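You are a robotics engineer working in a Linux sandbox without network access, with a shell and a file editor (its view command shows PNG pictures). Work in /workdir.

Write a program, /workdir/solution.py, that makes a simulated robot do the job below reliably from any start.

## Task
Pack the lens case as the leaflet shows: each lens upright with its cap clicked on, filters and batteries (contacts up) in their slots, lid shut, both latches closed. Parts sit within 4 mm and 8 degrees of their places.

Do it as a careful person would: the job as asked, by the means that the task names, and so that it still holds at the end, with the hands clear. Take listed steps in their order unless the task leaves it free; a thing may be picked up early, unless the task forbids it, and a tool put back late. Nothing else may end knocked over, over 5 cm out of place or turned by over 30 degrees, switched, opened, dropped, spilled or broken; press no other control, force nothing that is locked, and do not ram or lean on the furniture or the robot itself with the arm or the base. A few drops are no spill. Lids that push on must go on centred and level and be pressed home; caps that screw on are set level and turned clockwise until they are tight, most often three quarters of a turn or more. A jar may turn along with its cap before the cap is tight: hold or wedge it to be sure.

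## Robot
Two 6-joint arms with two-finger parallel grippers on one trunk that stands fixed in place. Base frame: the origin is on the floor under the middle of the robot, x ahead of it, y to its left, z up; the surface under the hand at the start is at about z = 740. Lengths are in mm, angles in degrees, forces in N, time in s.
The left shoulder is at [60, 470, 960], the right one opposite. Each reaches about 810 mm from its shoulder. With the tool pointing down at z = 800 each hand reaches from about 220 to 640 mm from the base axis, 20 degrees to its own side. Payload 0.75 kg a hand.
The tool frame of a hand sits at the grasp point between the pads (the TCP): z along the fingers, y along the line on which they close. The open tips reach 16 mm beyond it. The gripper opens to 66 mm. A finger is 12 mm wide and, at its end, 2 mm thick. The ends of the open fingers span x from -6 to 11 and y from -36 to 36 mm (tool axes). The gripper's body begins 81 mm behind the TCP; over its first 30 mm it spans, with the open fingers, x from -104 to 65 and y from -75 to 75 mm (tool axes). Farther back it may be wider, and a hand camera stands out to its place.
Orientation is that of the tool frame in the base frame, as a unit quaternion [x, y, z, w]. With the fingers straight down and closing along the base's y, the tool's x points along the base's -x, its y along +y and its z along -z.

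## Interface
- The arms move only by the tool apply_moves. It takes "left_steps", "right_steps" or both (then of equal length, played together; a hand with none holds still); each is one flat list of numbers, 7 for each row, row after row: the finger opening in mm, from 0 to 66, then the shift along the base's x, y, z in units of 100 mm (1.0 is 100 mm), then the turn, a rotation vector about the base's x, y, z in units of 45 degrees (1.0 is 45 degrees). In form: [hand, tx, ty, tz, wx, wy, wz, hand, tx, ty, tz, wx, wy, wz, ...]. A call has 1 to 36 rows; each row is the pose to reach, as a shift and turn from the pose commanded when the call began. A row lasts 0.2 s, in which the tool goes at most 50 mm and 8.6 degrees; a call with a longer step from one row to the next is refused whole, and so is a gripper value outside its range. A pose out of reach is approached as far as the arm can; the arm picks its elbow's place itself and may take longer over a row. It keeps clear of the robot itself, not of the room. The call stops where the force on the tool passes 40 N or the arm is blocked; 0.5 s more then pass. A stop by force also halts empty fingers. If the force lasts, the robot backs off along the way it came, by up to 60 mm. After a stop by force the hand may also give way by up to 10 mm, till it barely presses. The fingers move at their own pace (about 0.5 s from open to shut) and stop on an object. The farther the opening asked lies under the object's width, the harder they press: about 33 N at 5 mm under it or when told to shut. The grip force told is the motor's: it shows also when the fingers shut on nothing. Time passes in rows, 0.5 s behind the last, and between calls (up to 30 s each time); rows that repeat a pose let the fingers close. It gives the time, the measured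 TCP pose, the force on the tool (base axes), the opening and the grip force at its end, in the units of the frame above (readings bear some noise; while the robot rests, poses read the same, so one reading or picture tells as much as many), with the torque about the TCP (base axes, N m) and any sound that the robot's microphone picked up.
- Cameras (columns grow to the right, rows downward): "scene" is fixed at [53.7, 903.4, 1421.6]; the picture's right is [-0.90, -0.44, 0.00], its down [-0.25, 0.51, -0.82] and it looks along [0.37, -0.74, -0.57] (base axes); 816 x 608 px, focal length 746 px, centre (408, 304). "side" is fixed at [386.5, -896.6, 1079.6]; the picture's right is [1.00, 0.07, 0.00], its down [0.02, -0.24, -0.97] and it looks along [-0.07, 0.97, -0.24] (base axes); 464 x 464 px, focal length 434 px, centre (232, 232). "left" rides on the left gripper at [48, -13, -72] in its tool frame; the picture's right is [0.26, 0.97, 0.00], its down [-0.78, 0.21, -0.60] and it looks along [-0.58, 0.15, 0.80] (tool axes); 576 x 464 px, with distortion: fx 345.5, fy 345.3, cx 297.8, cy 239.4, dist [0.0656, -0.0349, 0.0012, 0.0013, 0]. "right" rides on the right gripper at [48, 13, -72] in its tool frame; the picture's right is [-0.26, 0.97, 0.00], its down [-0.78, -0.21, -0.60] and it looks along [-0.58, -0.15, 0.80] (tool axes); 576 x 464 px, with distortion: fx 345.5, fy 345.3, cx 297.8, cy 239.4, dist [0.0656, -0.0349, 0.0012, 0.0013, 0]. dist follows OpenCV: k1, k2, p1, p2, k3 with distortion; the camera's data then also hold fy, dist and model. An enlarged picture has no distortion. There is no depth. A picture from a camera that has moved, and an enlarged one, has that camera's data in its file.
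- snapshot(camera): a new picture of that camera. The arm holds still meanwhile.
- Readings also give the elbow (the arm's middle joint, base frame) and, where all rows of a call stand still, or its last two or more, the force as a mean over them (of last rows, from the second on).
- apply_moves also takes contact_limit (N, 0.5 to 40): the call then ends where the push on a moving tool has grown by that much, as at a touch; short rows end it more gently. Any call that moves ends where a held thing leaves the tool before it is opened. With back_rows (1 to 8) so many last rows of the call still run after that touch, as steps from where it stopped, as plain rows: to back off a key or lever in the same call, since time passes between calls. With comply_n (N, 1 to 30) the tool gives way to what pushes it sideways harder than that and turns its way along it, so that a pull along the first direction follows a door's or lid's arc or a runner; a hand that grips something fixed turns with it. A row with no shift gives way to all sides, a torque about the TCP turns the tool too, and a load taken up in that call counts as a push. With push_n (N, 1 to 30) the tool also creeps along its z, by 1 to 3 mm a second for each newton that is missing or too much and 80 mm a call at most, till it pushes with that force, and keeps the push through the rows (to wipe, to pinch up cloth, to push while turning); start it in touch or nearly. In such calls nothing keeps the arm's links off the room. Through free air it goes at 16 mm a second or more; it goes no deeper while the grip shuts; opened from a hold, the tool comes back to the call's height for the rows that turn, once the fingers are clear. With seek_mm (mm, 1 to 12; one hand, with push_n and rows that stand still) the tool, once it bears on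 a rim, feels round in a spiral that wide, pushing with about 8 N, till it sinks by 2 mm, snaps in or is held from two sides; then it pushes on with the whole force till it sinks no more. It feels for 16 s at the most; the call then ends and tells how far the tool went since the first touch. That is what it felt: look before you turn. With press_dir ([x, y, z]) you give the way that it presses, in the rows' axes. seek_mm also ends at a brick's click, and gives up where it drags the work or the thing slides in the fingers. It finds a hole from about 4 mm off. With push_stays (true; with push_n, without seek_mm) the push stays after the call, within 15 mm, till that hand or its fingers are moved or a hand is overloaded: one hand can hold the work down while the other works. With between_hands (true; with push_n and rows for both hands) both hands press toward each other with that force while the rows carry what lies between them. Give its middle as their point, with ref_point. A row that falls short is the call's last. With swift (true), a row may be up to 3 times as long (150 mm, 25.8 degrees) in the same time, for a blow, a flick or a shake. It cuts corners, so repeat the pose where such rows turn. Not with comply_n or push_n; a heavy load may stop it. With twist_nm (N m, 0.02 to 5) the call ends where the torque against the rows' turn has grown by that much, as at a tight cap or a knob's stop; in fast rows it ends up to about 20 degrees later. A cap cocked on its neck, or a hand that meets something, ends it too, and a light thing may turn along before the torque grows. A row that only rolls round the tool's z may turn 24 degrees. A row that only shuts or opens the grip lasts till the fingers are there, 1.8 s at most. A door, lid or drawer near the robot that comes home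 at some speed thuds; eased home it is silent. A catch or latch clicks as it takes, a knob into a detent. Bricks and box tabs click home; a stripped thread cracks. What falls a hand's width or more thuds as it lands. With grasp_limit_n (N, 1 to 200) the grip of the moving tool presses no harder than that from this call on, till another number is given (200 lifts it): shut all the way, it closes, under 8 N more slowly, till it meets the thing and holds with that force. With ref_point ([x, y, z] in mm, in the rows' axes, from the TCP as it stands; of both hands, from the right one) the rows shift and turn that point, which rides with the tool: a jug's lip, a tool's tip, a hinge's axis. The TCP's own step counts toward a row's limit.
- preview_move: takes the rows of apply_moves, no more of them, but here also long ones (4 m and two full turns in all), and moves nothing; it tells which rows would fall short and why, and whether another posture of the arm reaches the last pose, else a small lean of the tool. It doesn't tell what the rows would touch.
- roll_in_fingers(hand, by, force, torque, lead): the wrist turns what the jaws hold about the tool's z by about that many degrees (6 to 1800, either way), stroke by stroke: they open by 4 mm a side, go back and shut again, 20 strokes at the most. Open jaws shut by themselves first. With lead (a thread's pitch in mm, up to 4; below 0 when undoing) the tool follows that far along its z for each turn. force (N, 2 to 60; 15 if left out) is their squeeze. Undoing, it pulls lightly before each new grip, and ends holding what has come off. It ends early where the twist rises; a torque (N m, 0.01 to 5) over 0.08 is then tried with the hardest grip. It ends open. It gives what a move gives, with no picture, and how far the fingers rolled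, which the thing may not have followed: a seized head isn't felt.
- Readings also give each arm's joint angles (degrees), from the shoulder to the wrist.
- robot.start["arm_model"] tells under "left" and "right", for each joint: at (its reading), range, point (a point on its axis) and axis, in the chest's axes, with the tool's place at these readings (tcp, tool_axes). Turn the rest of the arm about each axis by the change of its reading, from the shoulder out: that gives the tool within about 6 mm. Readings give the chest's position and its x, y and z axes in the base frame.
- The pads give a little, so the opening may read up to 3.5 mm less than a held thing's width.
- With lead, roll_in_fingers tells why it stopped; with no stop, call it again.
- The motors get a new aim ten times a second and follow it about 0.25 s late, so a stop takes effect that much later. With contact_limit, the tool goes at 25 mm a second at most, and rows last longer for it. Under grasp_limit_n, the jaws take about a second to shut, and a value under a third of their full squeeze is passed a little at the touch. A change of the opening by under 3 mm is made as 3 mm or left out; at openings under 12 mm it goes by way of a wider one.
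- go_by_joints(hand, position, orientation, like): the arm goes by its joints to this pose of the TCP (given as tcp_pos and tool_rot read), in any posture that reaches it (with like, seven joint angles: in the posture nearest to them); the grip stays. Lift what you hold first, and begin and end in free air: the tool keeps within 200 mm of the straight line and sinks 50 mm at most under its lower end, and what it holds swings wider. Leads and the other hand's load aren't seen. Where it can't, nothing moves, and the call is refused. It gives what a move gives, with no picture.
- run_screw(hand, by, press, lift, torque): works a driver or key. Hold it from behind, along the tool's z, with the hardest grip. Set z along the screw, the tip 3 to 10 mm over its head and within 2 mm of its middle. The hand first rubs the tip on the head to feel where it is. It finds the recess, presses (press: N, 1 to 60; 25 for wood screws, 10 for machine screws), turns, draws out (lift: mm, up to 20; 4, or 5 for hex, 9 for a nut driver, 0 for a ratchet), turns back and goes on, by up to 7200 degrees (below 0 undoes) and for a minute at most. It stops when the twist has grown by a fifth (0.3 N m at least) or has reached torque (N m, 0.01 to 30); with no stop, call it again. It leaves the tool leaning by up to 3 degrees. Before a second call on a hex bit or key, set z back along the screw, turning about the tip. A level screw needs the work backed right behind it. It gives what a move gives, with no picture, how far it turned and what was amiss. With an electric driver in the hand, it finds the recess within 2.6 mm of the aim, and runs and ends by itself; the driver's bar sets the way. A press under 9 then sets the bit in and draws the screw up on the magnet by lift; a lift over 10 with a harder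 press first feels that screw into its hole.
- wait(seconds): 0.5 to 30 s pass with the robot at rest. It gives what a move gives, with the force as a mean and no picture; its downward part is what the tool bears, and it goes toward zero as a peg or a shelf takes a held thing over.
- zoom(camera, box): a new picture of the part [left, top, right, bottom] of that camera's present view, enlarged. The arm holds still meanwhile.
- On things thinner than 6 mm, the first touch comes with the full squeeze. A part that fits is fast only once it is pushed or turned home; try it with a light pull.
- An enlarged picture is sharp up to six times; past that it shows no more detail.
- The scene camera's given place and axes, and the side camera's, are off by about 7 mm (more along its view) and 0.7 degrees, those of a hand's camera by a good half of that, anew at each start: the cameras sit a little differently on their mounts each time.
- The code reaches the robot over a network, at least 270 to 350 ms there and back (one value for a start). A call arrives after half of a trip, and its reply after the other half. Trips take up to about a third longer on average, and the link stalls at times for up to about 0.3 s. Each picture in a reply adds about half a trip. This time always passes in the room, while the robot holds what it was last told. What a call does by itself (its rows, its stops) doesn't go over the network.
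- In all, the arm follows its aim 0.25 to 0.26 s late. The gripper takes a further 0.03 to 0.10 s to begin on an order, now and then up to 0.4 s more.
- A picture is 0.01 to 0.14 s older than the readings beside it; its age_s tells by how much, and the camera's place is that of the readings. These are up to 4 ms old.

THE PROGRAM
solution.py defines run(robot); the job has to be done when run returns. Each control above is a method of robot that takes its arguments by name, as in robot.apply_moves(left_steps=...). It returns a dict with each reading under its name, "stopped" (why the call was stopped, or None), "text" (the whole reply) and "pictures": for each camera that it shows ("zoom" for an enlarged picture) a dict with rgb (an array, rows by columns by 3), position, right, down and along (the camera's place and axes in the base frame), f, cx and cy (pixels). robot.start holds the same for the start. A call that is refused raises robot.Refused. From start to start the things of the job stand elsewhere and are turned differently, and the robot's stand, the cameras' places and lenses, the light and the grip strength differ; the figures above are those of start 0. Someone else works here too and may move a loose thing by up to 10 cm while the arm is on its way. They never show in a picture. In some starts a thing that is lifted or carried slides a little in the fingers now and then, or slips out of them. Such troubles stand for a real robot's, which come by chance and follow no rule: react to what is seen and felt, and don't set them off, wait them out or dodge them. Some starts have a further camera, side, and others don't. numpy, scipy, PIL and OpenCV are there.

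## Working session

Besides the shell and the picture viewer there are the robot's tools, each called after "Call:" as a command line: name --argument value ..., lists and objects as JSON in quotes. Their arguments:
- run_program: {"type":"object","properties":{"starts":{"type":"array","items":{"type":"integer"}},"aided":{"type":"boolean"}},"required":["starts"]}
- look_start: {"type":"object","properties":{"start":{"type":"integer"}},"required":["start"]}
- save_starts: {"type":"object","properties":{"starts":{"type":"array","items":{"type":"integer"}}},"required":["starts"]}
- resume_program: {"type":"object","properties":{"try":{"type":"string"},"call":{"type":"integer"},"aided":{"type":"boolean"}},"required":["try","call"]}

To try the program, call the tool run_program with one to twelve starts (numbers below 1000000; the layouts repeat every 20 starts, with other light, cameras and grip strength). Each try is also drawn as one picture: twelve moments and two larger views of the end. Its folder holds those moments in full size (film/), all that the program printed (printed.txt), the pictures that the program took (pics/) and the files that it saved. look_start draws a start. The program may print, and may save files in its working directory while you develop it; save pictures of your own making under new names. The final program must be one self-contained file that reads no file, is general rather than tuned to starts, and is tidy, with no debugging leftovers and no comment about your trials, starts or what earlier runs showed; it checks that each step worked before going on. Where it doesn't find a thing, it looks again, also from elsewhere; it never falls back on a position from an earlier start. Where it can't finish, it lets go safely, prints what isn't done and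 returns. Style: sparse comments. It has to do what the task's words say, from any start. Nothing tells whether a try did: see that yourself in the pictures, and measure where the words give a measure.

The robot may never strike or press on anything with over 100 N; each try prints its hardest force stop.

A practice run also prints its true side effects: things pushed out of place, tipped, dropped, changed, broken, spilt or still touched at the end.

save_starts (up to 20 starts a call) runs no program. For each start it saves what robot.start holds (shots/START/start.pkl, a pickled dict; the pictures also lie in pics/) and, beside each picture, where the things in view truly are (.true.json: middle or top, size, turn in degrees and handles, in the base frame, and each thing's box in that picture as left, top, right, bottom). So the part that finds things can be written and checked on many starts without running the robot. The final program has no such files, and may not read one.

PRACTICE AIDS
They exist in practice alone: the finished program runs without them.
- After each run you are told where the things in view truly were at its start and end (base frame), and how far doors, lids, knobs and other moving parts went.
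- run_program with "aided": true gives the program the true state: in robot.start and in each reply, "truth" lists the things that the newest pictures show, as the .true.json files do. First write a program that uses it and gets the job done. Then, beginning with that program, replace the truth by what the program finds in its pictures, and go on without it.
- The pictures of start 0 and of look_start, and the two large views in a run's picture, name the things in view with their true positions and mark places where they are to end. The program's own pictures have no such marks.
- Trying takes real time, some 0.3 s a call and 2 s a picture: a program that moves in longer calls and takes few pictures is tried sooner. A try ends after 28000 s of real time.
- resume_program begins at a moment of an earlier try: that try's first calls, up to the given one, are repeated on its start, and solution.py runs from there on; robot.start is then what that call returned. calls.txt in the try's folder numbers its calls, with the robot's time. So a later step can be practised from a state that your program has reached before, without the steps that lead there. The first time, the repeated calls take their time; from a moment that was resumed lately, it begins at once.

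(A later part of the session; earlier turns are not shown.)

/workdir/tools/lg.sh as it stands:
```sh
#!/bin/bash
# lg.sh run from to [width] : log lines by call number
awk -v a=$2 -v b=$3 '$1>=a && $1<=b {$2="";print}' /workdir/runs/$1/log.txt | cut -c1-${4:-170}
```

Call:
run_program --starts '[7,27,47,25,33,38]' --aided true

```text
start 7: the program ran to its end; ended at 1175 s after 475 calls; force stops 0; side effects: none; picture: runs/028_start7/film.png
truly, at the start (base frame, mm): wide lens middle [357.0, 518.0, 762.0], turned 3.0 degrees; normal lens middle [431.0, 527.0, 764.0], turned 2.0 degrees; portrait lens middle [600.0, 328.0, 782.0], turned -76.0 degrees; long lens middle [516.0, 384.0, 785.0], turned 12.0 degrees; amber filter middle [380.0, -195.0, 778.0], turned -90.0 degrees; daylight filter middle [380.0, -245.0, 778.0], turned -90.0 degrees; dense filter middle [380.0, -145.0, 778.0], turned -90.0 degrees; camera battery middle [349.0, 361.0, 779.0], turned 159.0 degrees; camera battery middle [411.0, 390.0, 779.0], turned -18.0 degrees; wide lens cap middle [624.0, -228.0, 755.0], turned 136.0 degrees; normal lens cap middle [469.0, -128.0, 756.0], turned -147.0 degrees; portrait lens cap middle [562.0, -131.0, 756.0], turned -166.0 degrees; long lens cap middle [491.0, -271.0, 756.0], turned 144.0 degrees; left case latch middle [337.0, 155.0, 780.0], turned to 75.0 degrees (shut 0.0, open 75.0); right case latch middle [337.0, -15.0, 780.0], turned to 75.0 degrees (shut 0.0, open 75.0); lens case middle [449.0, 70.0, 773.0], turned -90.0 degrees
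truly, at the end (base frame, mm): wide lens middle [483.0, 172.0, 784.0], turned 121.0 degrees; normal lens middle [483.0, 111.0, 787.0], turned -82.0 degrees; portrait lens middle [484.0, 43.0, 790.0], turned -101.0 degrees; long lens middle [483.0, -33.0, 793.0], turned 135.0 degrees; amber filter middle [405.0, 182.0, 784.0], turned -90.0 degrees; daylight filter middle [406.0, 140.0, 784.0], turned -90.0 degrees; dense filter middle [405.0, 99.0, 784.0], turned 90.0 degrees; camera battery middle [406.0, -30.0, 787.0], turned 90.0 degrees; camera battery middle [404.0, 30.0, 787.0], turned 90.0 degrees; wide lens cap middle [483.0, 172.0, 812.0], turned 57.0 degrees; normal lens cap middle [483.0, 111.0, 818.0], turned 138.0 degrees; portrait lens cap middle [484.0, 43.0, 824.0], turned 152.0 degrees; long lens cap middle [483.0, -33.0, 830.0], turned -19.0 degrees; right case latch middle [357.0, -15.0, 795.0], turned to -0.0 degrees (shut 0.0, open 75.0); left case latch middle [357.0, 155.0, 795.0], turned to -0.0 degrees (shut 0.0, open 75.0); white lead middle [690.0, -226.0, 743.0]
truly, parts that move: left case latch turns from 0 (shut) to 75 (open) degrees: 75 at the start, -0 to 75 on the way, -0 at the end; right case latch turns from 0 (shut) to 75 (open) degrees: 75 at the start, -0 to 75 on the way, -0 at the end; lens case lid turns from 0 (shut) to 100 (open) degrees: 100 at the start, -0 to 100 on the way, -0 at the end
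The case is packed, shut and latched.

start 27: the program ran to its end; ended at 1381 s after 563 calls; force stops 1, the hardest at 40 N; side effects: none; picture: runs/028_start27/film.png
truly, at the start (base frame, mm): wide lens middle [357.0, 518.0, 762.0], turned 3.0 degrees; normal lens middle [431.0, 527.0, 764.0], turned 2.0 degrees; portrait lens middle [600.0, 328.0, 782.0], turned -76.0 degrees; long lens middle [516.0, 384.0, 785.0], turned 12.0 degrees; amber filter middle [380.0, -195.0, 778.0], turned -90.0 degrees; daylight filter middle [380.0, -245.0, 778.0], turned -90.0 degrees; dense filter middle [380.0, -145.0, 778.0], turned -90.0 degrees; camera battery middle [349.0, 361.0, 779.0], turned 159.0 degrees; camera battery middle [411.0, 390.0, 779.0], turned -18.0 degrees; wide lens cap middle [624.0, -228.0, 755.0], turned 136.0 degrees; normal lens cap middle [469.0, -128.0, 756.0], turned -147.0 degrees; portrait lens cap middle [562.0, -131.0, 756.0], turned -166.0 degrees; long lens cap middle [491.0, -271.0, 756.0], turned 144.0 degrees; right case latch middle [337.0, -15.0, 780.0], turned to 75.0 degrees (shut 0.0, open 75.0); left case latch middle [337.0, 155.0, 780.0], turned to 75.0 degrees (shut 0.0, open 75.0); lens case middle [449.0, 70.0, 773.0], turned -90.0 degrees
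truly, at the end (base frame, mm): wide lens middle [482.0, 172.0, 784.0], turned 119.0 degrees; normal lens middle [482.0, 110.0, 787.0], turned -75.0 degrees; portrait lens middle [483.0, 43.0, 790.0], turned -98.0 degrees; long lens middle [482.0, -33.0, 793.0], turned 125.0 degrees; amber filter middle [406.0, 182.0, 784.0], turned -90.0 degrees; daylight filter middle [405.0, 140.0, 784.0], turned 90.0 degrees; dense filter middle [405.0, 98.0, 784.0], turned 90.0 degrees; camera battery middle [404.0, -29.0, 787.0], turned 90.0 degrees; camera battery middle [405.0, 29.0, 787.0], turned 90.0 degrees; wide lens cap middle [482.0, 172.0, 812.0], turned 138.0 degrees; normal lens cap middle [482.0, 110.0, 818.0], turned 79.0 degrees; portrait lens cap middle [483.0, 43.0, 824.0], turned 134.0 degrees; long lens cap middle [482.0, -33.0, 830.0], turned -20.0 degrees; right case latch middle [357.0, -15.0, 795.0], turned to -0.0 degrees (shut 0.0, open 75.0); left case latch middle [357.0, 155.0, 795.0], turned to -0.0 degrees (shut 0.0, open 75.0); white lead middle [690.0, -226.0, 743.0]
truly, parts that move: right case latch turns from 0 (shut) to 75 (open) degrees: 75 at the start, -0 to 75 on the way, -0 at the end; left case latch turns from 0 (shut) to 75 (open) degrees: 75 at the start, -0 to 75 on the way, -0 at the end; lens case lid turns from 0 (shut) to 100 (open) degrees: 100 at the start, -0 to 100 on the way, -0 at the end
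The case is packed, shut and latched.

start 47: the program ran to its end; ended at 1188 s after 486 calls; force stops 0; side effects: none; picture: runs/028_start47/film.png
truly, at the start (base frame, mm): wide lens middle [357.0, 518.0, 762.0], turned 3.0 degrees; normal lens middle [431.0, 527.0, 764.0], turned 2.0 degrees; portrait lens middle [600.0, 328.0, 782.0], turned -76.0 degrees; long lens middle [516.0, 384.0, 785.0], turned 12.0 degrees; amber filter middle [380.0, -195.0, 778.0], turned -90.0 degrees; daylight filter middle [380.0, -245.0, 778.0], turned -90.0 degrees; dense filter middle [380.0, -145.0, 778.0], turned -90.0 degrees; camera battery middle [349.0, 361.0, 779.0], turned 159.0 degrees; camera battery middle [411.0, 390.0, 779.0], turned -18.0 degrees; wide lens cap middle [624.0, -228.0, 755.0], turned 136.0 degrees; normal lens cap middle [469.0, -128.0, 756.0], turned -147.0 degrees; portrait lens cap middle [562.0, -131.0, 756.0], turned -166.0 degrees; long lens cap middle [491.0, -271.0, 756.0], turned 144.0 degrees; right case latch middle [337.0, -15.0, 780.0], turned to 75.0 degrees (shut 0.0, open 75.0); left case latch middle [337.0, 155.0, 780.0], turned to 75.0 degrees (shut 0.0, open 75.0); lens case middle [449.0, 70.0, 773.0], turned -90.0 degrees
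truly, at the end (base frame, mm): wide lens middle [482.0, 173.0, 784.0], turned 116.0 degrees; normal lens middle [484.0, 111.0, 787.0], turned -82.0 degrees; portrait lens middle [482.0, 41.0, 790.0], turned -97.0 degrees; long lens middle [482.0, -32.0, 793.0], turned 129.0 degrees; amber filter middle [405.0, 181.0, 784.0], turned -90.0 degrees; daylight filter middle [405.0, 140.0, 784.0], turned -90.0 degrees; dense filter middle [404.0, 97.0, 784.0], turned 90.0 degrees; camera battery middle [404.0, -30.0, 787.0], turned 90.0 degrees; camera battery middle [403.0, 31.0, 787.0], turned 90.0 degrees; wide lens cap middle [482.0, 173.0, 812.0], turned 24.0 degrees; normal lens cap middle [484.0, 111.0, 818.0], turned 136.0 degrees; portrait lens cap middle [482.0, 41.0, 824.0], turned 164.0 degrees; long lens cap middle [482.0, -32.0, 830.0], turned -20.0 degrees; right case latch middle [356.0, -15.0, 795.0], turned to -0.0 degrees (shut 0.0, open 75.0); left case latch middle [357.0, 155.0, 795.0], turned to -0.0 degrees (shut 0.0, open 75.0); white lead middle [690.0, -226.0, 743.0]
truly, parts that move: right case latch turns from 0 (shut) to 75 (open) degrees: 75 at the start, -0 to 75 on the way, -0 at the end; left case latch turns from 0 (shut) to 75 (open) degrees: 75 at the start, -0 to 75 on the way, -0 at the end; lens case lid turns from 0 (shut) to 100 (open) degrees: 100 at the start, -0 to 100 on the way, -0 at the end
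The case is packed, shut and latched.

start 25: the program ran to its end; ended at 1939 s after 649 calls; force stops 1, the hardest at 47 N; side effects: none; picture: runs/028_start25/film.png
truly, at the start (base frame, mm): wide lens middle [552.0, 341.0, 776.0], turned 175.0 degrees; normal lens middle [501.0, 473.0, 764.0], turned 1.0 degrees; portrait lens middle [545.0, 272.0, 782.0], turned -101.0 degrees; long lens middle [419.0, 329.0, 785.0], turned -105.0 degrees; amber filter middle [330.0, -245.0, 778.0], turned -90.0 degrees; daylight filter middle [330.0, -295.0, 778.0], turned -90.0 degrees; dense filter middle [330.0, -195.0, 778.0], turned -90.0 degrees; camera battery middle [297.0, 269.0, 779.0], turned 70.0 degrees; camera battery middle [300.0, 373.0, 779.0], turned -141.0 degrees; wide lens cap middle [339.0, -348.0, 756.0], turned 69.0 degrees; normal lens cap middle [445.0, -169.0, 756.0], turned 98.0 degrees; portrait lens cap middle [577.0, -313.0, 754.0], turned -158.0 degrees; long lens cap middle [477.0, -305.0, 756.0], turned -11.0 degrees; left case latch middle [287.0, 105.0, 780.0], turned to 75.0 degrees (shut 0.0, open 75.0); right case latch middle [287.0, -65.0, 780.0], turned to 75.0 degrees (shut 0.0, open 75.0); lens case middle [399.0, 20.0, 773.0], turned -90.0 degrees
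truly, at the end (base frame, mm): wide lens middle [432.0, 121.0, 784.0], turned 133.0 degrees; normal lens middle [438.0, 65.0, 809.0], turned 33.0 degrees; portrait lens middle [433.0, -6.0, 790.0], turned -141.0 degrees; long lens middle [433.0, -83.0, 793.0], turned 85.0 degrees; amber filter middle [355.0, 131.0, 784.0], turned 90.0 degrees; daylight filter middle [354.0, 89.0, 784.0], turned 90.0 degrees; dense filter middle [355.0, 46.0, 784.0], turned 90.0 degrees; camera battery middle [355.0, -80.0, 787.0], turned -90.0 degrees; camera battery middle [355.0, -20.0, 787.0], turned -90.0 degrees; wide lens cap middle [432.0, 121.0, 812.0], turned -4.0 degrees; normal lens cap middle [426.0, 39.0, 827.0], turned -123.0 degrees; portrait lens cap middle [433.0, -6.0, 824.0], turned -131.0 degrees; long lens cap middle [433.0, -83.0, 830.0], turned 138.0 degrees; lens case lid middle [552.0, 19.0, 882.0], turned to 100.0 degrees (shut 0.0, open 100.0); lens case middle [399.0, 19.0, 773.0], turned -90.0 degrees; left case latch middle [287.0, 104.0, 780.0], turned to 75.0 degrees (shut 0.0, open 75.0)
truly, parts that move: left case latch turns from 0 (shut) to 75 (open) degrees: 75 at the start, 75 to 75 on the way, 75 at the end; right case latch turns from 0 (shut) to 75 (open) degrees: 75 at the start, 75 to 75 on the way, 75 at the end; lens case lid turns from 0 (shut) to 100 (open) degrees: 100 at the start, 100 to 100 on the way, 100 at the end
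Not done: no clear way; the lid and the latches are open

start 33: the program ran to its end; ended at 1058 s after 443 calls; force stops 0; side effects: none; picture: runs/028_start33/film.png
truly, at the start (base frame, mm): wide lens middle [485.0, 471.0, 762.0], turned -175.0 degrees; normal lens middle [525.0, 345.0, 779.0], turned -90.0 degrees; portrait lens middle [490.0, 249.0, 782.0], turned 57.0 degrees; long lens middle [405.0, 347.0, 785.0], turned 26.0 degrees; amber filter middle [330.0, -245.0, 778.0], turned -90.0 degrees; daylight filter middle [330.0, -295.0, 778.0], turned -90.0 degrees; dense filter middle [330.0, -195.0, 778.0], turned -90.0 degrees; camera battery middle [419.0, 271.0, 779.0], turned -99.0 degrees; camera battery middle [329.0, 302.0, 779.0], turned -139.0 degrees; wide lens cap middle [540.0, -347.0, 756.0], turned -122.0 degrees; normal lens cap middle [352.0, -364.0, 756.0], turned -138.0 degrees; portrait lens cap middle [494.0, -199.0, 756.0], turned 180.0 degrees; long lens cap middle [409.0, -277.0, 756.0], turned -177.0 degrees; right case latch middle [287.0, -65.0, 780.0], turned to 75.0 degrees (shut 0.0, open 75.0); left case latch middle [287.0, 105.0, 780.0], turned to 75.0 degrees (shut 0.0, open 75.0); lens case middle [399.0, 20.0, 773.0], turned -90.0 degrees
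truly, at the end (base frame, mm): wide lens middle [434.0, 124.0, 784.0], turned 63.0 degrees; normal lens middle [434.0, 61.0, 787.0], turned 119.0 degrees; portrait lens middle [433.0, -8.0, 790.0], turned 149.0 degrees; long lens middle [433.0, -82.0, 793.0], turned 131.0 degrees; amber filter middle [355.0, 131.0, 784.0], turned 90.0 degrees; daylight filter middle [356.0, 89.0, 784.0], turned 90.0 degrees; dense filter middle [356.0, 47.0, 784.0], turned 90.0 degrees; camera battery middle [356.0, -81.0, 787.0], turned -90.0 degrees; camera battery middle [355.0, -21.0, 787.0], turned -90.0 degrees; wide lens cap middle [434.0, 124.0, 812.0], turned 157.0 degrees; normal lens cap middle [434.0, 61.0, 818.0], turned 40.0 degrees; portrait lens cap middle [433.0, -8.0, 824.0], turned 166.0 degrees; long lens cap middle [433.0, -82.0, 830.0], turned -25.0 degrees; right case latch middle [307.0, -65.0, 795.0], turned to -0.0 degrees (shut 0.0, open 75.0); left case latch middle [308.0, 105.0, 795.0], turned to -0.0 degrees (shut 0.0, open 75.0); leaflet middle [691.0, 436.0, 873.0], turned -92.0 degrees
truly, parts that move: right case latch turns from 0 (shut) to 75 (open) degrees: 75 at the start, -0 to 75 on the way, -0 at the end; left case latch turns from 0 (shut) to 75 (open) degrees: 75 at the start, -0 to 75 on the way, -0 at the end; lens case lid turns from 0 (shut) to 100 (open) degrees: 100 at the start, -0 to 100 on the way, -0 at the end
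The case is packed, shut and latched.

start 38: the program ran to its end; ended at 1236 s after 494 calls; force stops 0; side effects: none; picture: runs/028_start38/film.png
truly, at the start (base frame, mm): wide lens middle [395.0, 262.0, 776.0], turned 19.0 degrees; normal lens middle [559.0, 467.0, 779.0], turned -3.0 degrees; portrait lens middle [525.0, 295.0, 782.0], turned -90.0 degrees; long lens middle [358.0, 438.0, 785.0], turned -83.0 degrees; amber filter middle [330.0, -195.0, 778.0], turned -90.0 degrees; daylight filter middle [330.0, -245.0, 778.0], turned -90.0 degrees; dense filter middle [330.0, -145.0, 778.0], turned -90.0 degrees; camera battery middle [413.0, 344.0, 779.0], turned -84.0 degrees; camera battery middle [288.0, 427.0, 779.0], turned 146.0 degrees; wide lens cap middle [567.0, -315.0, 756.0], turned 2.0 degrees; normal lens cap middle [475.0, -123.0, 756.0], turned 135.0 degrees; portrait lens cap middle [560.0, -167.0, 756.0], turned 100.0 degrees; long lens cap middle [452.0, -246.0, 756.0], turned -96.0 degrees; right case latch middle [287.0, -15.0, 780.0], turned to 75.0 degrees (shut 0.0, open 75.0); lens case lid middle [552.0, 70.0, 882.0], turned to 100.0 degrees (shut 0.0, open 100.0); left case latch middle [287.0, 155.0, 780.0], turned to 75.0 degrees (shut 0.0, open 75.0)
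truly, at the end (base frame, mm): wide lens middle [433.0, 173.0, 784.0], turned -103.0 degrees; normal lens middle [433.0, 111.0, 787.0], turned -14.0 degrees; portrait lens middle [434.0, 42.0, 790.0], turned -12.0 degrees; long lens middle [434.0, -32.0, 793.0], turned 109.0 degrees; amber filter middle [355.0, 183.0, 784.0], turned -90.0 degrees; daylight filter middle [356.0, 141.0, 784.0], turned 90.0 degrees; dense filter middle [355.0, 98.0, 784.0], turned 91.0 degrees; camera battery middle [355.0, 31.0, 787.0], turned 90.0 degrees; camera battery middle [355.0, -29.0, 787.0], turned -91.0 degrees; wide lens cap middle [433.0, 173.0, 812.0], turned 78.0 degrees; normal lens cap middle [433.0, 111.0, 818.0], turned 72.0 degrees; portrait lens cap middle [434.0, 42.0, 824.0], turned 70.0 degrees; long lens cap middle [434.0, -32.0, 830.0], turned 54.0 degrees; right case latch middle [307.0, -15.0, 795.0], turned to -0.0 degrees (shut 0.0, open 75.0); left case latch middle [307.0, 155.0, 795.0], turned to -0.0 degrees (shut 0.0, open 75.0); leaflet middle [711.0, 480.0, 873.0], turned -90.0 degrees
truly, parts that move: right case latch turns from 0 (shut) to 75 (open) degrees: 75 at the start, -0 to 75 on the way, -0 at the end; lens case lid turns from 0 (shut) to 100 (open) degrees: 100 at the start, -0 to 100 on the way, -0 at the end; left case latch turns from 0 (shut) to 75 (open) degrees: 75 at the start, -0 to 75 on the way, -0 at the end
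The case is packed, shut and latched.
```

```bash
cd /workdir; python3 tools/sm.py 028_start7 028_start27 028_start47 028_start25 028_start33 028_start38; grep -n "PACK\|SETBACK\|SEEK\|sought\|!!\|put at\|confirm" runs/028_start25/log.txt | cut -c1-200 | head -70
```

```text
028_start7 grc@129+48[put*2] amf@262+46[put*2] blf@308+44[put*2] END cpu 70@475[]
028_start27 grc@135+51[put*2] blc@186+80[put*2,noclick] amf@336+46[put*2] blf@382+45[put*2] END cpu 88@563[]
028_start47 grc@127+49[put*2] amf@269+42[put*2] blf@311+50[put*2] END cpu 69@486[]
028_start25 blc@159+81[put*2,stopped in row 9 (right,there is nowhere to put*11] yec@240+47[search] ba@392+85[put*4,thud,stopped in row 11 (left,search,seek*2,it has jammed] blc@503+50[it has turned in the fi,there is nowhere to put*12] blc@553+96[search*12,it was not found,no clear way*12] END cpu 633@649[]
028_start33 blc@170+48[put*2] ba@360+29[seek] END cpu 62@443[]
028_start38 grc@142+47[put*2] amf@281+49[put*2,seek] blf@330+27[seek*2] ba@408+33[seek*2] END cpu 72@494[]
41:  40     90 PACK green lens [146.7, 321.0, 24.9] t0.1 true [147.0, 321.0, 25.0] t0
52:  50    134  put at [28.0, 102.8, 33.0] [-0.0, 0.0, 1.0] depth 32.0
60:  60    154  confirm e0.82 off [0.5, -1.2, 1.6] green lens [29.1, 103.6, 33.0] t0.1 true [29.0, 103.0, 33.0] t0
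62:  60    154 PACK blue lens [96.8, 452.4, 13.3] t90.1 true [96.0, 453.0, 13.0] t89
74:  71    180  put at [28.0, 41.3, 36.0] [0.0, -0.0, 1.0] depth 32.0
86:  85    212  confirm e0.84 off [1.0, -1.0, 0.3] blue lens [28.9, 40.6, 35.9] t0.0 true [29.0, 41.0, 36.0] t0
88:  85    212 PACK yellow lens [139.9, 252.4, 31.3] t0.2 true [140.0, 252.0, 31.0] t0
98:  95    235  put at [28.1, -26.9, 39.0] [0.0, -0.0, 1.0] depth 32.0
106: 105    257  confirm e0.73 off [1.1, 0.7, 0.1] yellow lens [28.7, -26.4, 39.0] t0.0 true [29.0, -26.0, 39.0] t0
108: 105    257 PACK red lens [14.5, 310.4, 33.7] t0.4 true [14.0, 309.0, 34.0] t0
118: 115    281  put at [28.0, -100.9, 42.0] [0.0, -0.0, 1.0] depth 32.0
126: 126    306  confirm e0.62 off [1.1, 0.2, 0.6] red lens [28.7, -101.3, 42.3] t0.3 true [29.0, -102.0, 42.0] t0
128: 126    306 PACK green cap [-65.8, -367.4, 5.9] t0.0 true [-66.0, -368.0, 5.0] t0
139: 136    331  put at [29.1, 102.9, 62.3] [-0.0, -0.0, 1.0] depth 0.0
151: 150    366  confirm e0.78 off [0.2, 0.3, 3.7] green cap [29.4, 103.4, 62.6] t3.7 true [30.0, 104.0, 62.0] t5
158: 158    380    !! heard: snap
162: 159    383 PACK blue cap [40.0, -188.8, 5.7] t0.1 true [40.0, -189.0, 5.0] t0
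174: 171    415  put at [28.8, 40.6, 67.9] [-0.0, -0.0, 1.0] depth 0.0
186: 185    451  confirm e0.70 off [4.0, -1.0, 0.7] blue cap [30.4, 44.5, 66.9] t0.7 true [31.0, 45.0, 68.0] t7
196: 194    466  put at [28.9, 40.8, 67.9] [-0.0, -0.0, 1.0] depth 0.0
211: 209    502    !! stops so far: 1, the hardest at 47 N | stopped in row 9 (right hand): the force on the tool passed its limit at 47 N (the readings are from after the stop); the commanded
212: 211    504  SETBACK ('stopped in row 9 (right hand): the force on the tool passed its limit at 47 N (the reading', ['put', 'hop', 'send', 'halted'])
216: 214    507  SETBACK ('there is nowhere to put it', ['pack', 'put', 'destination'])
220: 216    532  SETBACK ('there is nowhere to put it', ['pack', 'put', 'destination'])
224: 218    556  SETBACK ('there is nowhere to put it', ['pack', 'put', 'destination'])
228: 220    581  SETBACK ('there is nowhere to put it', ['pack', 'put', 'destination'])
232: 222    605  SETBACK ('there is nowhere to put it', ['pack', 'put', 'destination'])
236: 224    630  SETBACK ('there is nowhere to put it', ['pack', 'put', 'destination'])
240: 226    655  SETBACK ('there is nowhere to put it', ['pack', 'put', 'destination'])
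244: 228    680  SETBACK ('there is nowhere to put it', ['pack', 'put', 'destination'])
248: 230    705  SETBACK ('there is nowhere to put it', ['pack', 'put', 'destination'])
252: 232    730  SETBACK ('there is nowhere to put it', ['pack', 'put', 'destination'])
256: 235    782    !! stops so far: 1, the hardest at 47 N | stopped in row 5 (right hand): the force on the tool changed by as much as was asked; the commanded pose now lies on the row's line
258: 236    783  SETBACK ('there is nowhere to put it', ['let_go', 'put', 'destination'])
261: 240    788 PACK yellow cap [171.6, -333.0, 3.1] t23.6 true [172.0, -334.0, 3.0] t24
285: 264    849  put at [28.2, -26.5, 74.2] [-0.0, -0.0, 1.0] depth 0.0
299: 279    880  confirm e0.87 off [0.3, 0.1, 0.7] yellow cap [28.2, -26.3, 74.3] t0.7 true [28.0, -26.0, 74.0] t0
305: 286    893    !! heard: snap | stops so far: 1, the hardest at 47 N
309: 287    895 PACK red cap [72.2, -324.7, 5.7] t0.7 true [72.0, -325.0, 5.0] t0
321: 299    923  put at [29.1, -101.4, 80.4] [-0.0, -0.0, 1.0] depth 0.0
329: 309    944  confirm e0.91 off [0.5, -0.2, 0.3] red cap [29.2, -102.0, 80.2] t0.3 true [29.0, -102.0, 80.0] t0
336: 317    959    !! heard: snap | stops so far: 1, the hardest at 47 N
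340: 318    961 PACK amber filter [-74.7, -264.7, 26.8] t0.2 true [-75.0, -265.0, 27.0] t0
352: 330    991  put at [-50.5, 111.6, 33.0] [-0.0, 0.0, 1.0] depth 32.0
360: 341   1016  confirm e0.82 off [1.8, -0.2, 5.3] amber filter [-49.7, 110.1, 32.8] t5.3 true [-50.0, 111.0, 33.0] t0
362: 341   1016 PACK blue filter [-75.0, -315.4, 26.7] t0.4 true [-75.0, -315.0, 27.0] t0
372: 351   1039  put at [-50.5, 69.7, 33.0] [0.0, 0.0, 1.0] depth 32.0
382: 364   1069  confirm e0.77 off [2.0, -0.8, 5.8] blue filter [-50.6, 67.9, 32.2] t5.8 true [-51.0, 69.0, 33.0] t0
384: 364   1069 PACK grey filter [-74.8, -214.8, 27.0] t0.1 true [-75.0, -215.0, 27.0] t0
394: 373   1087  put at [-50.5, 27.8, 33.0] [0.0, 0.0, 1.0] depth 32.0
410: 392   1130  confirm e0.70 off [1.3, -1.2, 1.8] grey filter [-50.5, 26.9, 32.9] t0.0 true [-50.0, 26.0, 33.0] t0
412: 392   1130 PACK battery [-105.6, 353.6, 27.8] t0.1 true [-105.0, 353.0, 28.0] t0
427: 406   1161  put at [-50.4, -39.9, 36.0] [0.0, -0.0, 1.0] depth 32.0
428: 407   1165    !! heard: thud | stops so far: 1, the hardest at 47 N | stopped in row 11 (left hand): the held thing left the tool; the commanded pose is now the measured one
429: 409   1168  SETBACK ('stopped in row 11 (left hand): the held thing left the tool; the commanded pose is now the', ['travel', 'follow', 'send', 'halted'])
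445: 425   1208  put at [31.7, 327.1, 19.0] [0.3, 1.0, 0.0] depth 0.0
453: 434   1227  confirm e0.61 off [1.1, -0.4, 0.5] battery [31.8, 328.2, 18.9] t90.0 true [34.0, 327.0, 19.0] t90
463: 444   1250  put at [-50.2, -40.2, 36.0] [0.0, -0.0, 1.0] depth 32.0
476: 457   1284    SEEK [-58.7, -40.9, 95.7]
477: 458   1298    !! the left tool went since the first touch: [-6.7, 3.5, -14.7] | stops so far: 1, the hardest at 47 N | stopped in row 3 (left hand): it sank and bears again, or is held fr
478: 459   1300    sought [-64.9, -39.0, 82.5]
480: 461   1303    SEEK [-64.3, -39.5, 79.3]
481: 462   1318    !! the left tool went since the first touch: [2.3, 1.5, -9.1] | stops so far: 1, the hardest at 47 N | stopped in row 3 (left hand): it sank and bears again, or is held from
482: 463   1319    sought [-62.1, -38.9, 72.8]
483: 463   1319  SETBACK ('it has jammed', ['pack', 'put', 'lower'])
485: 466   1322  put at [-50.2, -40.2, 36.0] [0.0, -0.0, 1.0] depth 32.0
493: 477   1341  confirm e0.75 off [0.7, -0.1, 0.5] battery [-49.4, -39.9, 35.9] t0.1 true [-50.0, -40.0, 36.0] t0
495: 477   1341 PACK battery [-108.1, 249.0, 27.9] t0.2 true [-108.0, 249.0, 28.0] t0
507: 488   1364  put at [-50.2, -100.2, 36.0] [0.0, -0.0, 1.0] depth 32.0
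515: 499   1388  confirm e0.92 off [1.3, -0.3, 1.1] battery [-49.9, -99.6, 35.8] t0.2 true [-50.0, -100.0, 36.0] t0
```

```bash
cd /workdir; bash tools/lg.sh 028_start25 159 260 210; cat tools/rp.py
```

```text
159  click True green cap [29.4, 103.4, 62.9] t4.8 true [28.0, 102.0, 61.0] t0
159  DONE green cap [29.4, 103.4, 62.9] t4.8 true [28.0, 102.0, 61.0] t0
159  PACK blue cap [40.0, -188.8, 5.7] t0.1 true [40.0, -189.0, 5.0] t0
159  pick blue cap [40.0, -188.8, 5.7] t0.1 true [40.0, -189.0, 5.0] t0
159  plan 12 options 1 places cpu 0.3
160  fingers 63 -> 63.0 at [21.6, 99.0, 113.3]
162  travel r [42.5, -196.9, 97.1] h107 t24 s0 miss [1.0, 2.1, 1.3] cpu 0.1
163  look r 177 d0.3/0.0 case[0.1, 0.1, -0.0] bc0.94/0.8/1.0 rc0.91/0.8/0.9 gf0.81/0.3/0.5
164  hop miss [1.7, 2.2, 2.1] bias [-0.1, 0.2, -0.2, -0.1, 0.1, 0.0]
165  look r 91 d0.3/0.1 case[0.1, 0.1, -0.0] bc0.96/0.8/1.0
166  hop miss [0.7, 1.2, 0.2] bias [-0.1, 0.2, -0.2, -0.1, 0.1, -0.0]
167  look r 90 d0.2/0.0 case[0.1, 0.1, -0.0] bc0.96/0.8/1.0
169  fingers 0 -> 47.0 at [41.2, -197.1, 15.8]
171  look r 104 d0.3/0.0 case[0.1, 0.1, -0.1] bc0.95/0.8/0.9 rc0.77/0.0/0.4 gf0.77/0.0/0.2 w47.0 n6 blue cap [39.9, -190.8, 53.0] t0.1 true [40.0, -191.0, 53.0] t0
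171  put at [28.8, 40.6, 67.9] [-0.0, -0.0, 1.0] depth 0.0
173  travel r [23.0, 34.6, 108.3] h46 t24 s0 miss [-0.0, -0.4, -1.6] cpu 0.5
174  look r 174 d0.3/0.1 case[-0.0, 0.2, -0.0] bc0.10/0.3/0.9 bc0.09/0.3/0.9 bc0.08/0.3/0.9 bc0.10/0.3/0.9 bc0.07/0.2/0.9 bc0.10/0.3/0.9 bc0.09/0.3/0.9 bc0.08/0.3/0.9 w47.0 n60 blue cap [28.9, 40.5, 96.1] t0.2 
175  hop miss [0.8, 0.8, 2.9] bias [-0.2, 0.2, -0.1, 0.2, 0.1, -0.3]
176  look r 133 d0.1/0.1 case[0.0, 0.3, 0.0] bc0.07/0.3/0.9 bc0.07/0.3/0.9 bc0.06/0.3/0.9 bc0.07/0.3/0.9 bc0.06/0.3/0.9 bc0.07/0.3/0.9 bc0.06/0.4/0.9 bc0.06/0.3/0.9 w47.0 n60 blue cap [29.5, 41.4, 75.9] t0.4 tr
177  hop miss [0.6, 0.8, 2.0] bias [-0.2, 0.2, -0.1, 0.1, 0.1, -0.3]
178  look r 131 d0.2/0.0 case[0.1, 0.3, 0.0] bc0.07/0.3/0.9 bc0.07/0.3/0.9 bc0.06/0.3/0.9 bc0.07/0.3/0.9 bc0.06/0.3/0.9 bc0.07/0.3/0.9 bc0.06/0.4/0.9 bc0.06/0.4/0.9 w47.0 n60 blue cap [29.5, 41.6, 75.2] t0.4 tr
179  hop miss [0.2, 0.7, 2.0] bias [-0.2, 0.3, -0.1, 0.3, 0.1, -0.4]
180  look r 131 d0.0/0.0 case[0.1, 0.3, 0.0] bc0.08/0.3/0.9 bc0.08/0.3/0.9 bc0.06/0.3/0.9 bc0.08/0.3/0.9 bc0.06/0.3/0.9 bc0.07/0.3/0.9 bc0.06/0.4/0.9 bc0.06/0.3/0.9 w47.0 n60 blue cap [29.1, 41.4, 74.9] t0.3 tr
182  press [-0.0, -0.0, -2.5] off [0.9, 2.4, 5.9] force [1.9, 5.0, 9.8]
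183  fingers 63 -> 63.0 at [21.6, 32.6, 71.6]
185  look r 178 d0.3/0.0 case[0.1, 0.3, 0.0] yl0.70/0.0/0.4 bc0.49/0.4/1.0
185  confirm e0.70 off [4.0, -1.0, 0.7] blue cap [30.4, 44.5, 66.9] t0.7 true [31.0, 45.0, 68.0] t7
185  pick blue cap [30.4, 44.5, 66.9] t0.7 true [31.0, 45.0, 68.0] t7
185  plan 24 options 1 places cpu 0.3
186  fingers 63 -> 63.0 at [20.9, 33.3, 109.1]
187  travel r [24.6, 38.6, 97.2] h46 t23 s0 miss [-0.7, -0.6, -1.3] cpu 0.0
188  look r 153 d0.3/0.0 case[0.1, 0.3, 0.0] yl0.67/0.0/0.4 bc0.65/0.4/1.0
190  fingers 0 -> 47.6 at [25.0, 39.0, 78.4]
192  look r 194 d0.3/0.1 case[0.1, 0.3, 0.0] bc0.53/0.4/0.9 bc0.55/0.4/0.9 bc0.60/0.4/0.9 bc0.53/0.4/0.9 bc0.87/0.4/0.9 bc0.51/0.3/0.9 bc0.52/0.4/0.9 bc0.60/0.4/0.9 w47.6 n23 blue cap [30.4, 45.1, 108.7] t6.4 t
193  travel r [-27.8, 72.8, 139.1] h40 t25 s0 miss [0.5, -2.7, -11.8] cpu 0.0
194  look r 166 d0.2/0.0 case[-0.1, 0.2, -0.0] bc0.89/0.4/0.9 bl0.15/-0.0/0.7 w47.6 n3 blue cap [-20.2, 75.9, 117.8] t8.0 true [-20.0, 76.0, 118.0] t8
194  put at [28.9, 40.8, 67.9] [-0.0, -0.0, 1.0] depth 0.0
195  travel r [23.4, 35.1, 108.4] h47 t16 s0 miss [1.1, 0.9, 1.8] cpu 0.0
196  look r 184 d0.3/0.0 case[0.1, 0.3, 0.0] bc0.89/0.5/0.9 yl0.70/0.0/0.2 w47.6 n3 blue cap [29.9, 41.7, 99.8] t0.4 true [30.0, 41.0, 99.0] t0
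197  hop miss [6.3, 7.4, 23.1] bias [-0.1, 0.6, 0.0, 0.2, 0.4, -0.2]
198  look r 166 d0.3/0.0 case[0.2, 0.3, 0.0] bc0.50/0.5/0.9 bc0.87/0.5/0.9 bc0.79/0.5/0.9 bc0.88/0.5/0.9 bc0.51/0.5/0.9 bc0.88/0.5/0.9 bc0.87/0.5/0.9 bc0.70/0.5/0.9 w47.6 n23 blue cap [35.7, 48.7, 97.3] t6.3 tr
199  hop miss [6.9, 8.1, 22.9] bias [-0.1, 1.0, 0.3, 0.4, 0.5, -0.1]
200  look r 151 d0.4/0.1 case[0.1, 0.2, 0.0] bc0.39/0.5/0.9 bc0.87/0.5/0.9 bc0.78/0.5/0.9 bc0.88/0.5/0.9 bc0.38/0.5/0.9 bc0.79/0.5/0.9 bc0.47/0.4/0.9 bc0.55/0.5/0.9 w47.6 n23 blue cap [36.9, 50.2, 96.9] t6.8 tr
201  hop miss [6.9, 8.1, 23.7] bias [-0.1, 1.2, 0.4, 0.6, 0.7, 0.1]
202  look r 145 d0.1/0.0 case[0.0, 0.1, 0.0] bc0.39/0.5/0.9 bc0.82/0.5/0.9 bc0.69/0.5/0.9 bc0.82/0.5/0.9 bc0.32/0.5/0.9 bc0.80/0.5/0.9 bc0.82/0.5/0.9 bc0.61/0.5/0.9 w47.6 n22 blue cap [36.6, 49.7, 97.7] t5.8 tr
203  hop miss [6.8, 7.7, 24.5] bias [0.0, 1.2, 0.7, 1.1, 0.8, -0.0]
204  look r 170 d0.4/0.0 case[-0.0, 0.0, 0.0] bc0.45/0.5/0.9 bc0.82/0.5/0.9 bc0.81/0.5/0.9 bc0.81/0.5/0.9 bc0.41/0.5/0.9 bc0.81/0.5/0.9 bc0.82/0.5/0.9 bc0.76/0.5/0.9 w47.6 n22 blue cap [36.1, 49.0, 98.5] t3.5 t
205  hop miss [5.7, 7.3, 24.9] bias [0.0, 1.2, 0.7, 1.1, 0.8, -0.0]
206  look r 181 d0.1/0.0 case[-0.1, -0.0, -0.0] bc0.41/0.6/0.9 bc0.79/0.6/0.9 bc0.41/0.6/0.9 bc0.80/0.6/0.9 bc0.30/0.6/0.9 bc0.80/0.6/0.9 bc0.78/0.6/0.9 bc0.79/0.6/0.9 w47.6 n22 blue cap [35.3, 48.0, 98.7] t4.9
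207  hop miss [6.6, 7.9, 24.0] bias [0.0, 1.2, 0.7, 1.1, 0.8, -0.0]
208  look r 178 d0.2/0.1 case[-0.1, -0.2, -0.1] bc0.35/0.7/0.9 bc0.45/0.7/0.9 bc0.34/0.7/0.9 bc0.79/0.7/0.9 bc0.32/0.6/0.9 bc0.78/0.7/0.9 bc0.44/0.7/0.9 bc0.34/0.7/0.9 w47.6 n22 blue cap [36.5, 49.0, 98.3] t5.1
209  !! stops so far: 1, the hardest at 47 N | stopped in row 9 (right hand): the force on the tool passed its limit at 47 N (the readings are from after the stop); the commanded
211  SETBACK ('stopped in row 9 (right hand): the force on the tool passed its limit at 47 N (the reading', ['put', 'hop', 'send', 'halted'])
214  look r 160 d0.4/0.1 case[-0.1, -0.1, -0.1] bc0.81/0.6/0.9 bc0.81/0.6/0.9 bc0.81/0.6/0.9 bc0.81/0.6/0.9 bc0.42/0.6/0.9 bc0.43/0.5/0.9 bc0.81/0.6/0.9 bc0.54/0.6/0.9 w47.6 n23 blue cap [34.3, 41.5, 143.2] t2.
214  plan 0 options 74 places cpu 11.4
214  plan 0 options 74 places cpu 11.5
214  SETBACK ('there is nowhere to put it', ['pack', 'put', 'destination'])
216  look r 153 d0.1/0.0 case[-0.0, -0.2, -0.1] bc0.81/0.6/0.9 bc0.81/0.6/0.9 bc0.82/0.6/0.9 bc0.81/0.6/0.9 bc0.42/0.6/0.9 bc0.44/0.6/0.9 bc0.81/0.6/0.9 bc0.42/0.6/0.9 w47.6 n23 blue cap [34.4, 42.3, 149.1] t3.
216  plan 0 options 74 places cpu 10.9
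216  plan 0 options 74 places cpu 11.0
216  SETBACK ('there is nowhere to put it', ['pack', 'put', 'destination'])
218  look r 148 d0.2/0.0 case[-0.1, -0.1, -0.0] bc0.81/0.6/0.9 bc0.82/0.6/0.9 bc0.82/0.6/0.9 bc0.81/0.6/0.9 bc0.42/0.6/0.9 bc0.44/0.6/0.9 bc0.82/0.6/0.9 bc0.47/0.6/0.9 w47.6 n23 blue cap [34.4, 42.7, 152.0] t3.
218  plan 0 options 74 places cpu 11.2
218  plan 0 options 74 places cpu 11.4
218  SETBACK ('there is nowhere to put it', ['pack', 'put', 'destination'])
220  look r 144 d0.1/0.0 case[-0.0, -0.1, -0.0] bc0.82/0.6/0.9 bc0.82/0.6/0.9 bc0.82/0.6/0.9 bc0.82/0.6/0.9 bc0.41/0.6/0.9 bc0.44/0.6/0.9 bc0.82/0.6/0.9 bc0.45/0.6/0.9 w47.6 n23 blue cap [34.5, 42.8, 153.6] t3.
220  plan 0 options 74 places cpu 10.8
220  plan 0 options 74 places cpu 11.1
220  SETBACK ('there is nowhere to put it', ['pack', 'put', 'destination'])
222  look r 141 d0.1/0.0 case[-0.0, -0.1, -0.0] bc0.82/0.6/0.9 bc0.82/0.6/0.9 bc0.82/0.6/0.9 bc0.82/0.6/0.9 bc0.42/0.6/0.9 bc0.43/0.6/0.9 bc0.82/0.6/0.9 bc0.48/0.6/0.9 w47.6 n23 blue cap [34.5, 42.9, 154.6] t3.
222  plan 0 options 74 places cpu 11.4
222  plan 0 options 74 places cpu 11.2
222  SETBACK ('there is nowhere to put it', ['pack', 'put', 'destination'])
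224  look r 141 d0.0/0.0 case[-0.0, -0.1, -0.0] bc0.82/0.6/0.9 bc0.82/0.6/0.9 bc0.82/0.6/0.9 bc0.82/0.6/0.9 bc0.41/0.6/0.9 bc0.43/0.6/0.9 bc0.82/0.6/0.9 bc0.50/0.6/0.9 w47.6 n23 blue cap [34.5, 42.9, 155.0] t4.
224  plan 0 options 74 places cpu 11.6
224  plan 0 options 74 places cpu 11.6
224  SETBACK ('there is nowhere to put it', ['pack', 'put', 'destination'])
226  look r 139 d0.2/0.0 case[-0.0, -0.0, -0.0] bc0.83/0.5/0.9 bc0.83/0.6/0.9 bc0.83/0.6/0.9 bc0.83/0.6/0.9 bc0.41/0.6/0.9 bc0.43/0.6/0.9 bc0.83/0.6/0.9 bc0.50/0.6/0.9 w47.6 n23 blue cap [34.5, 43.0, 155.2] t4.
226  plan 0 options 74 places cpu 11.4
226  plan 0 options 74 places cpu 11.4
226  SETBACK ('there is nowhere to put it', ['pack', 'put', 'destination'])
228  look r 140 d0.1/0.0 case[-0.0, 0.0, -0.0] bc0.82/0.6/0.9 bc0.82/0.6/0.9 bc0.83/0.6/0.9 bc0.82/0.6/0.9 bc0.40/0.6/0.9 bc0.44/0.6/0.9 bc0.82/0.6/0.9 bc0.50/0.6/0.9 w47.6 n23 blue cap [34.5, 43.1, 155.4] t4.0
228  plan 0 options 74 places cpu 11.6
228  plan 0 options 74 places cpu 11.6
228  SETBACK ('there is nowhere to put it', ['pack', 'put', 'destination'])
230  look r 139 d0.0/0.0 case[-0.0, 0.0, -0.0] bc0.83/0.5/0.9 bc0.84/0.6/0.9 bc0.84/0.6/0.9 bc0.84/0.6/0.9 bc0.41/0.6/0.9 bc0.44/0.6/0.9 bc0.84/0.6/0.9 bc0.57/0.6/0.9 w47.6 n23 blue cap [34.5, 43.1, 155.5] t4.0
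230  plan 0 options 74 places cpu 11.3
230  plan 0 options 74 places cpu 11.5
230  SETBACK ('there is nowhere to put it', ['pack', 'put', 'destination'])
232  look r 140 d0.0/0.0 case[-0.0, 0.0, -0.0] bc0.84/0.5/0.9 bc0.84/0.6/0.9 bc0.84/0.6/0.9 bc0.84/0.6/0.9 bc0.40/0.6/0.9 bc0.44/0.6/0.9 bc0.84/0.6/0.9 bc0.42/0.6/0.9 w47.6 n23 blue cap [34.5, 43.1, 155.5] t4.0
232  plan 0 options 74 places cpu 11.4
232  plan 0 options 74 places cpu 11.3
232  SETBACK ('there is nowhere to put it', ['pack', 'put', 'destination'])
234  look r 139 d0.0/0.0 case[-0.0, 0.0, -0.0] bc0.84/0.6/0.9 bc0.84/0.6/0.9 bc0.85/0.6/0.9 bc0.84/0.6/0.9 bc0.40/0.6/0.9 bc0.44/0.6/0.9 bc0.85/0.6/0.9 bc0.56/0.6/0.9 w47.6 n23 blue cap [34.6, 43.1, 155.5] t4.0
234  plan 0 options 74 places cpu 11.5
234  plan 0 options 74 places cpu 11.4
235  !! stops so far: 1, the hardest at 47 N | stopped in row 5 (right hand): the force on the tool changed by as much as was asked; the commanded pose now lies on the row's line
236  fingers 63 -> 62.7 at [22.8, 32.0, 115.9]
236  SETBACK ('there is nowhere to put it', ['let_go', 'put', 'destination'])
239  fingers 66 -> 65.5 at [28.2, 29.4, 214.7]
240  look r 199 d0.3/0.0 case[-0.1, -0.0, 0.0] yl0.84/0.2/0.5
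240  PACK yellow cap [171.6, -333.0, 3.1] t23.6 true [172.0, -334.0, 3.0] t24
240  search blue cap None true [64.0, 119.0, 56.0] t36 [ 34.55238026 43.11053318 155.50843903]
242  travel r [11.0, 12.8, 200.9] h20 t25 s0 miss [-3.8, -4.1, -20.8] cpu 0.0
243  look r 289 d0.1/0.1 case[-0.2, -0.1, -0.0] yl0.83/-0.1/0.7 rl0.70/0.0/0.2
243  identify blue cap [63.7, 118.6, 58.2] t35.0 true [64.0, 119.0, 56.0] t36
244  travel r [-80.0, -420.0, 260.0] h0 t10 s180 miss [-3.9, 3.2, -7.8] cpu 0.0
246  travel l [43.0, 122.1, 192.1] h140 t5 s0 miss [2.1, 1.4, 1.0] cpu 0.0
247  look l 170 d0.3/0.0 case[-0.4, -0.3, 0.1]
247  pick yellow cap [171.6, -333.0, 3.1] t23.6 true [172.0, -334.0, 3.0] t24
247  plan 13 options 1 places cpu 0.3
248  travel l [-80.0, 420.0, 260.0] h0 t10 s180 miss [0.4, 0.2, 1.5] cpu 0.0
249  fingers 66 -> 65.5 at [-85.0, -417.8, 251.2]
251  travel r [170.5, -333.0, 99.0] h180 t8 s180 miss [-8.4, 3.3, -11.0] cpu 0.0
252  look r 155 d0.3/0.1 case[-0.4, -0.3, 0.1] yc0.86/0.5/0.9 rc0.89/0.8/1.0
253  hop miss [-8.3, 0.1, -9.6] bias [-0.1, 0.8, 0.4, 0.3, 0.6, -0.1]
254  look r 104 d0.4/0.1 case[-0.4, -0.3, 0.1] yc0.88/0.5/1.0 rc0.84/0.8/1.0
255  hop miss [-5.9, 0.2, -6.7] bias [-0.1, 0.7, 0.3, 0.2, 0.5, -0.1]
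256  look r 112 d0.2/0.0 case[-0.4, -0.3, 0.1] yc0.89/0.5/1.0 rc0.87/0.8/1.0
257  hop miss [-4.2, -0.9, -5.9] bias [-0.1, 0.6, 0.2, 0.1, 0.4, -0.2]
258  look r 113 d0.2/0.1 case[-0.4, -0.3, 0.1] yc0.88/0.5/1.0 rc0.84/0.8/1.0
259  hop miss [-5.3, -1.6, -5.9] bias [-0.1, 0.5, 0.1, -0.0, 0.4, -0.1]
260  look r 114 d0.3/0.1 case[-0.4, -0.3, 0.1] yc0.88/0.5/1.0 rc0.86/0.8/1.0
"""replay helpers: views from a spy log"""
exec(open('/workdir/tools/dev.py').read())
from PIL import Image
from shut import *
def looks(run):
    log=load(run);files=sorted((f for f in glob.glob(f'/workdir/runs/{run}/pics/*.png') if not os.path.basename(f).startswith('000')),key=lambda f:int(os.path.basename(f).split('_')[0]))
    at=dict(zip([e['n'] for e in log if e['kind']=='snapshot'],files))
    return {e['n']:dict(e,file=at.get(e['n'])) for e in log if e['kind']=='look'}
def view_at(run,e):
    base=e['file'][:-4]
    pic=json.load(open(base+'.json'));pic['rgb']=np.array(Image.open(base+'.png').convert('RGB'))
    v=View(pic);v.T=e['mount'];v.blind=v.cover(finger_hulls(e['width']),4);v.T=e['T'];v.maps=colour_maps(v,e["white"],e["case"]);v.e=e
    return v
def bench_at(e):
    b=Job.__new__(Job);b.parts=[Part(k) for k in KINDS];b.case=e['case'];b.lid=e['lid'];b.latches=dict.fromkeys(LATCHES,LATCH_OPEN)
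    for p,T in zip(b.parts,e['parts']): p.T=T
    b.busy=[];b.carried=None if e['carried'] is None else b.parts[e['carried']];b.white={};b.errors=[];b.barred=[]
    return b
def truth_at(run,n):
    o=None;last=[]
    for e in load(run):
        ts=(e.get('r') or {}).get('truth',[])
        for t in ts:
            if t['name']=='lens case' and o is None: o=np.array([t['centre'][0]+6,t['centre'][1],751])
        if ts and e['n']<=n: last=ts
    return [dict(t,p=np.array(t['centre'])-o,kind=kind_of(t['name'])) for t in last if 'size' in t and kind_of(t['name'])]
def show(T): return f"{np.round(T[:3,3],1)} t{np.degrees(np.arccos(np.clip(T[2,2],-1,1))):.1f}"
def pic_of(f):
    pic=json.load(open(f[:-4]+'.json'));pic['rgb']=np.array(Image.open(f).convert('RGB'));return pic
def draw_kit(v,case=np.eye(4)):
    im=(255*(np.clip(v.img,0,255)/255)**0.7).astype(np.uint8).copy()
    for P,c in ((MAT_LINES.P,(255,0,255)),(carry(case,case_outline(v.eye).P),(0,255,255))):
        for p in v.project(P[v.sees(P)]): cv2.circle(im,tuple(np.round(p).astype(int).tolist()),1,c,-1)
    return im
class Replay:
    """a Job whose hands show the logged pictures"""
    def __init__(s,run):
        s.run=run;s.L=looks(run);s.log=load(run);n=int(run.split('start')[1]);s.b=b=bench_at(s.L[min(s.L)]);b.case=np.eye(4);b.hands=[];b.rng=np.random.default_rng(0)
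        files=sorted((f for f in glob.glob(f'/workdir/runs/{run}/pics/*.png') if not os.path.basename(f).startswith('000')),key=lambda f:int(os.path.basename(f).split('_')[0]))
        s.files=dict(zip([e['n'] for e in s.log if e['kind']=='snapshot'],files))
        st=pickle.load(open(f'/workdir/shots/{n%20}/start.pkl','rb'))
        for k,side in enumerate(('left','right')):
            h=Hand.__new__(Hand);h.side=side;h.sign=1-2*k;h.chain=Chain(st['arm_model'][side],np.array(st['chest position']));h.load=0;h.bias=np.zeros(6);h.grip=66.
            e=next(e for e in s.L.values() if e['side']==side);h.q=e['q'];h.width=e['width']
            h.given=inv(h.chain.fk(e['q']))@View(pic_of(e['file'])).read;h.calib=Calibration(h.chain,e['mount'])
            h.call=lambda c,camera,h=h:{'pictures':{camera:pic_of(h.file)}}
            h.file=s.files[e['n']-1];h.calib.restart(inv(find_case(h.picture(),751)));b.hands.append(h)
    def hand(s,n):
        e=s.L[n];h=s.b.hands[e['side']=='right'];h.q,h.width,h.file,h.load=e['q'],e['width'],e['file'],e['load'];return h
    def state(s,n):
        """calibration as of look n (from the logged camera poses), parts as logged"""
        for k,e in s.L.items():
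            if k<=n and e['score']>60 and (k<40 or k>n-60):
                h=s.hand(k);h.calib.learn(e['q'],e['T'],np.diag([4,4,4,100,100,100.]))
        e=s.L[n];b=s.b;b.case=e['case'];b.lid=e['lid']
        for p,T in zip(b.parts,e['parts']): p.T=T;p.packed=T is not None and bool(np.all(np.abs(T[:2,3])<CASE)) and T[2,3]<90
        b.carried=None if e['carried'] is None else b.parts[e['carried']]
        return b
```

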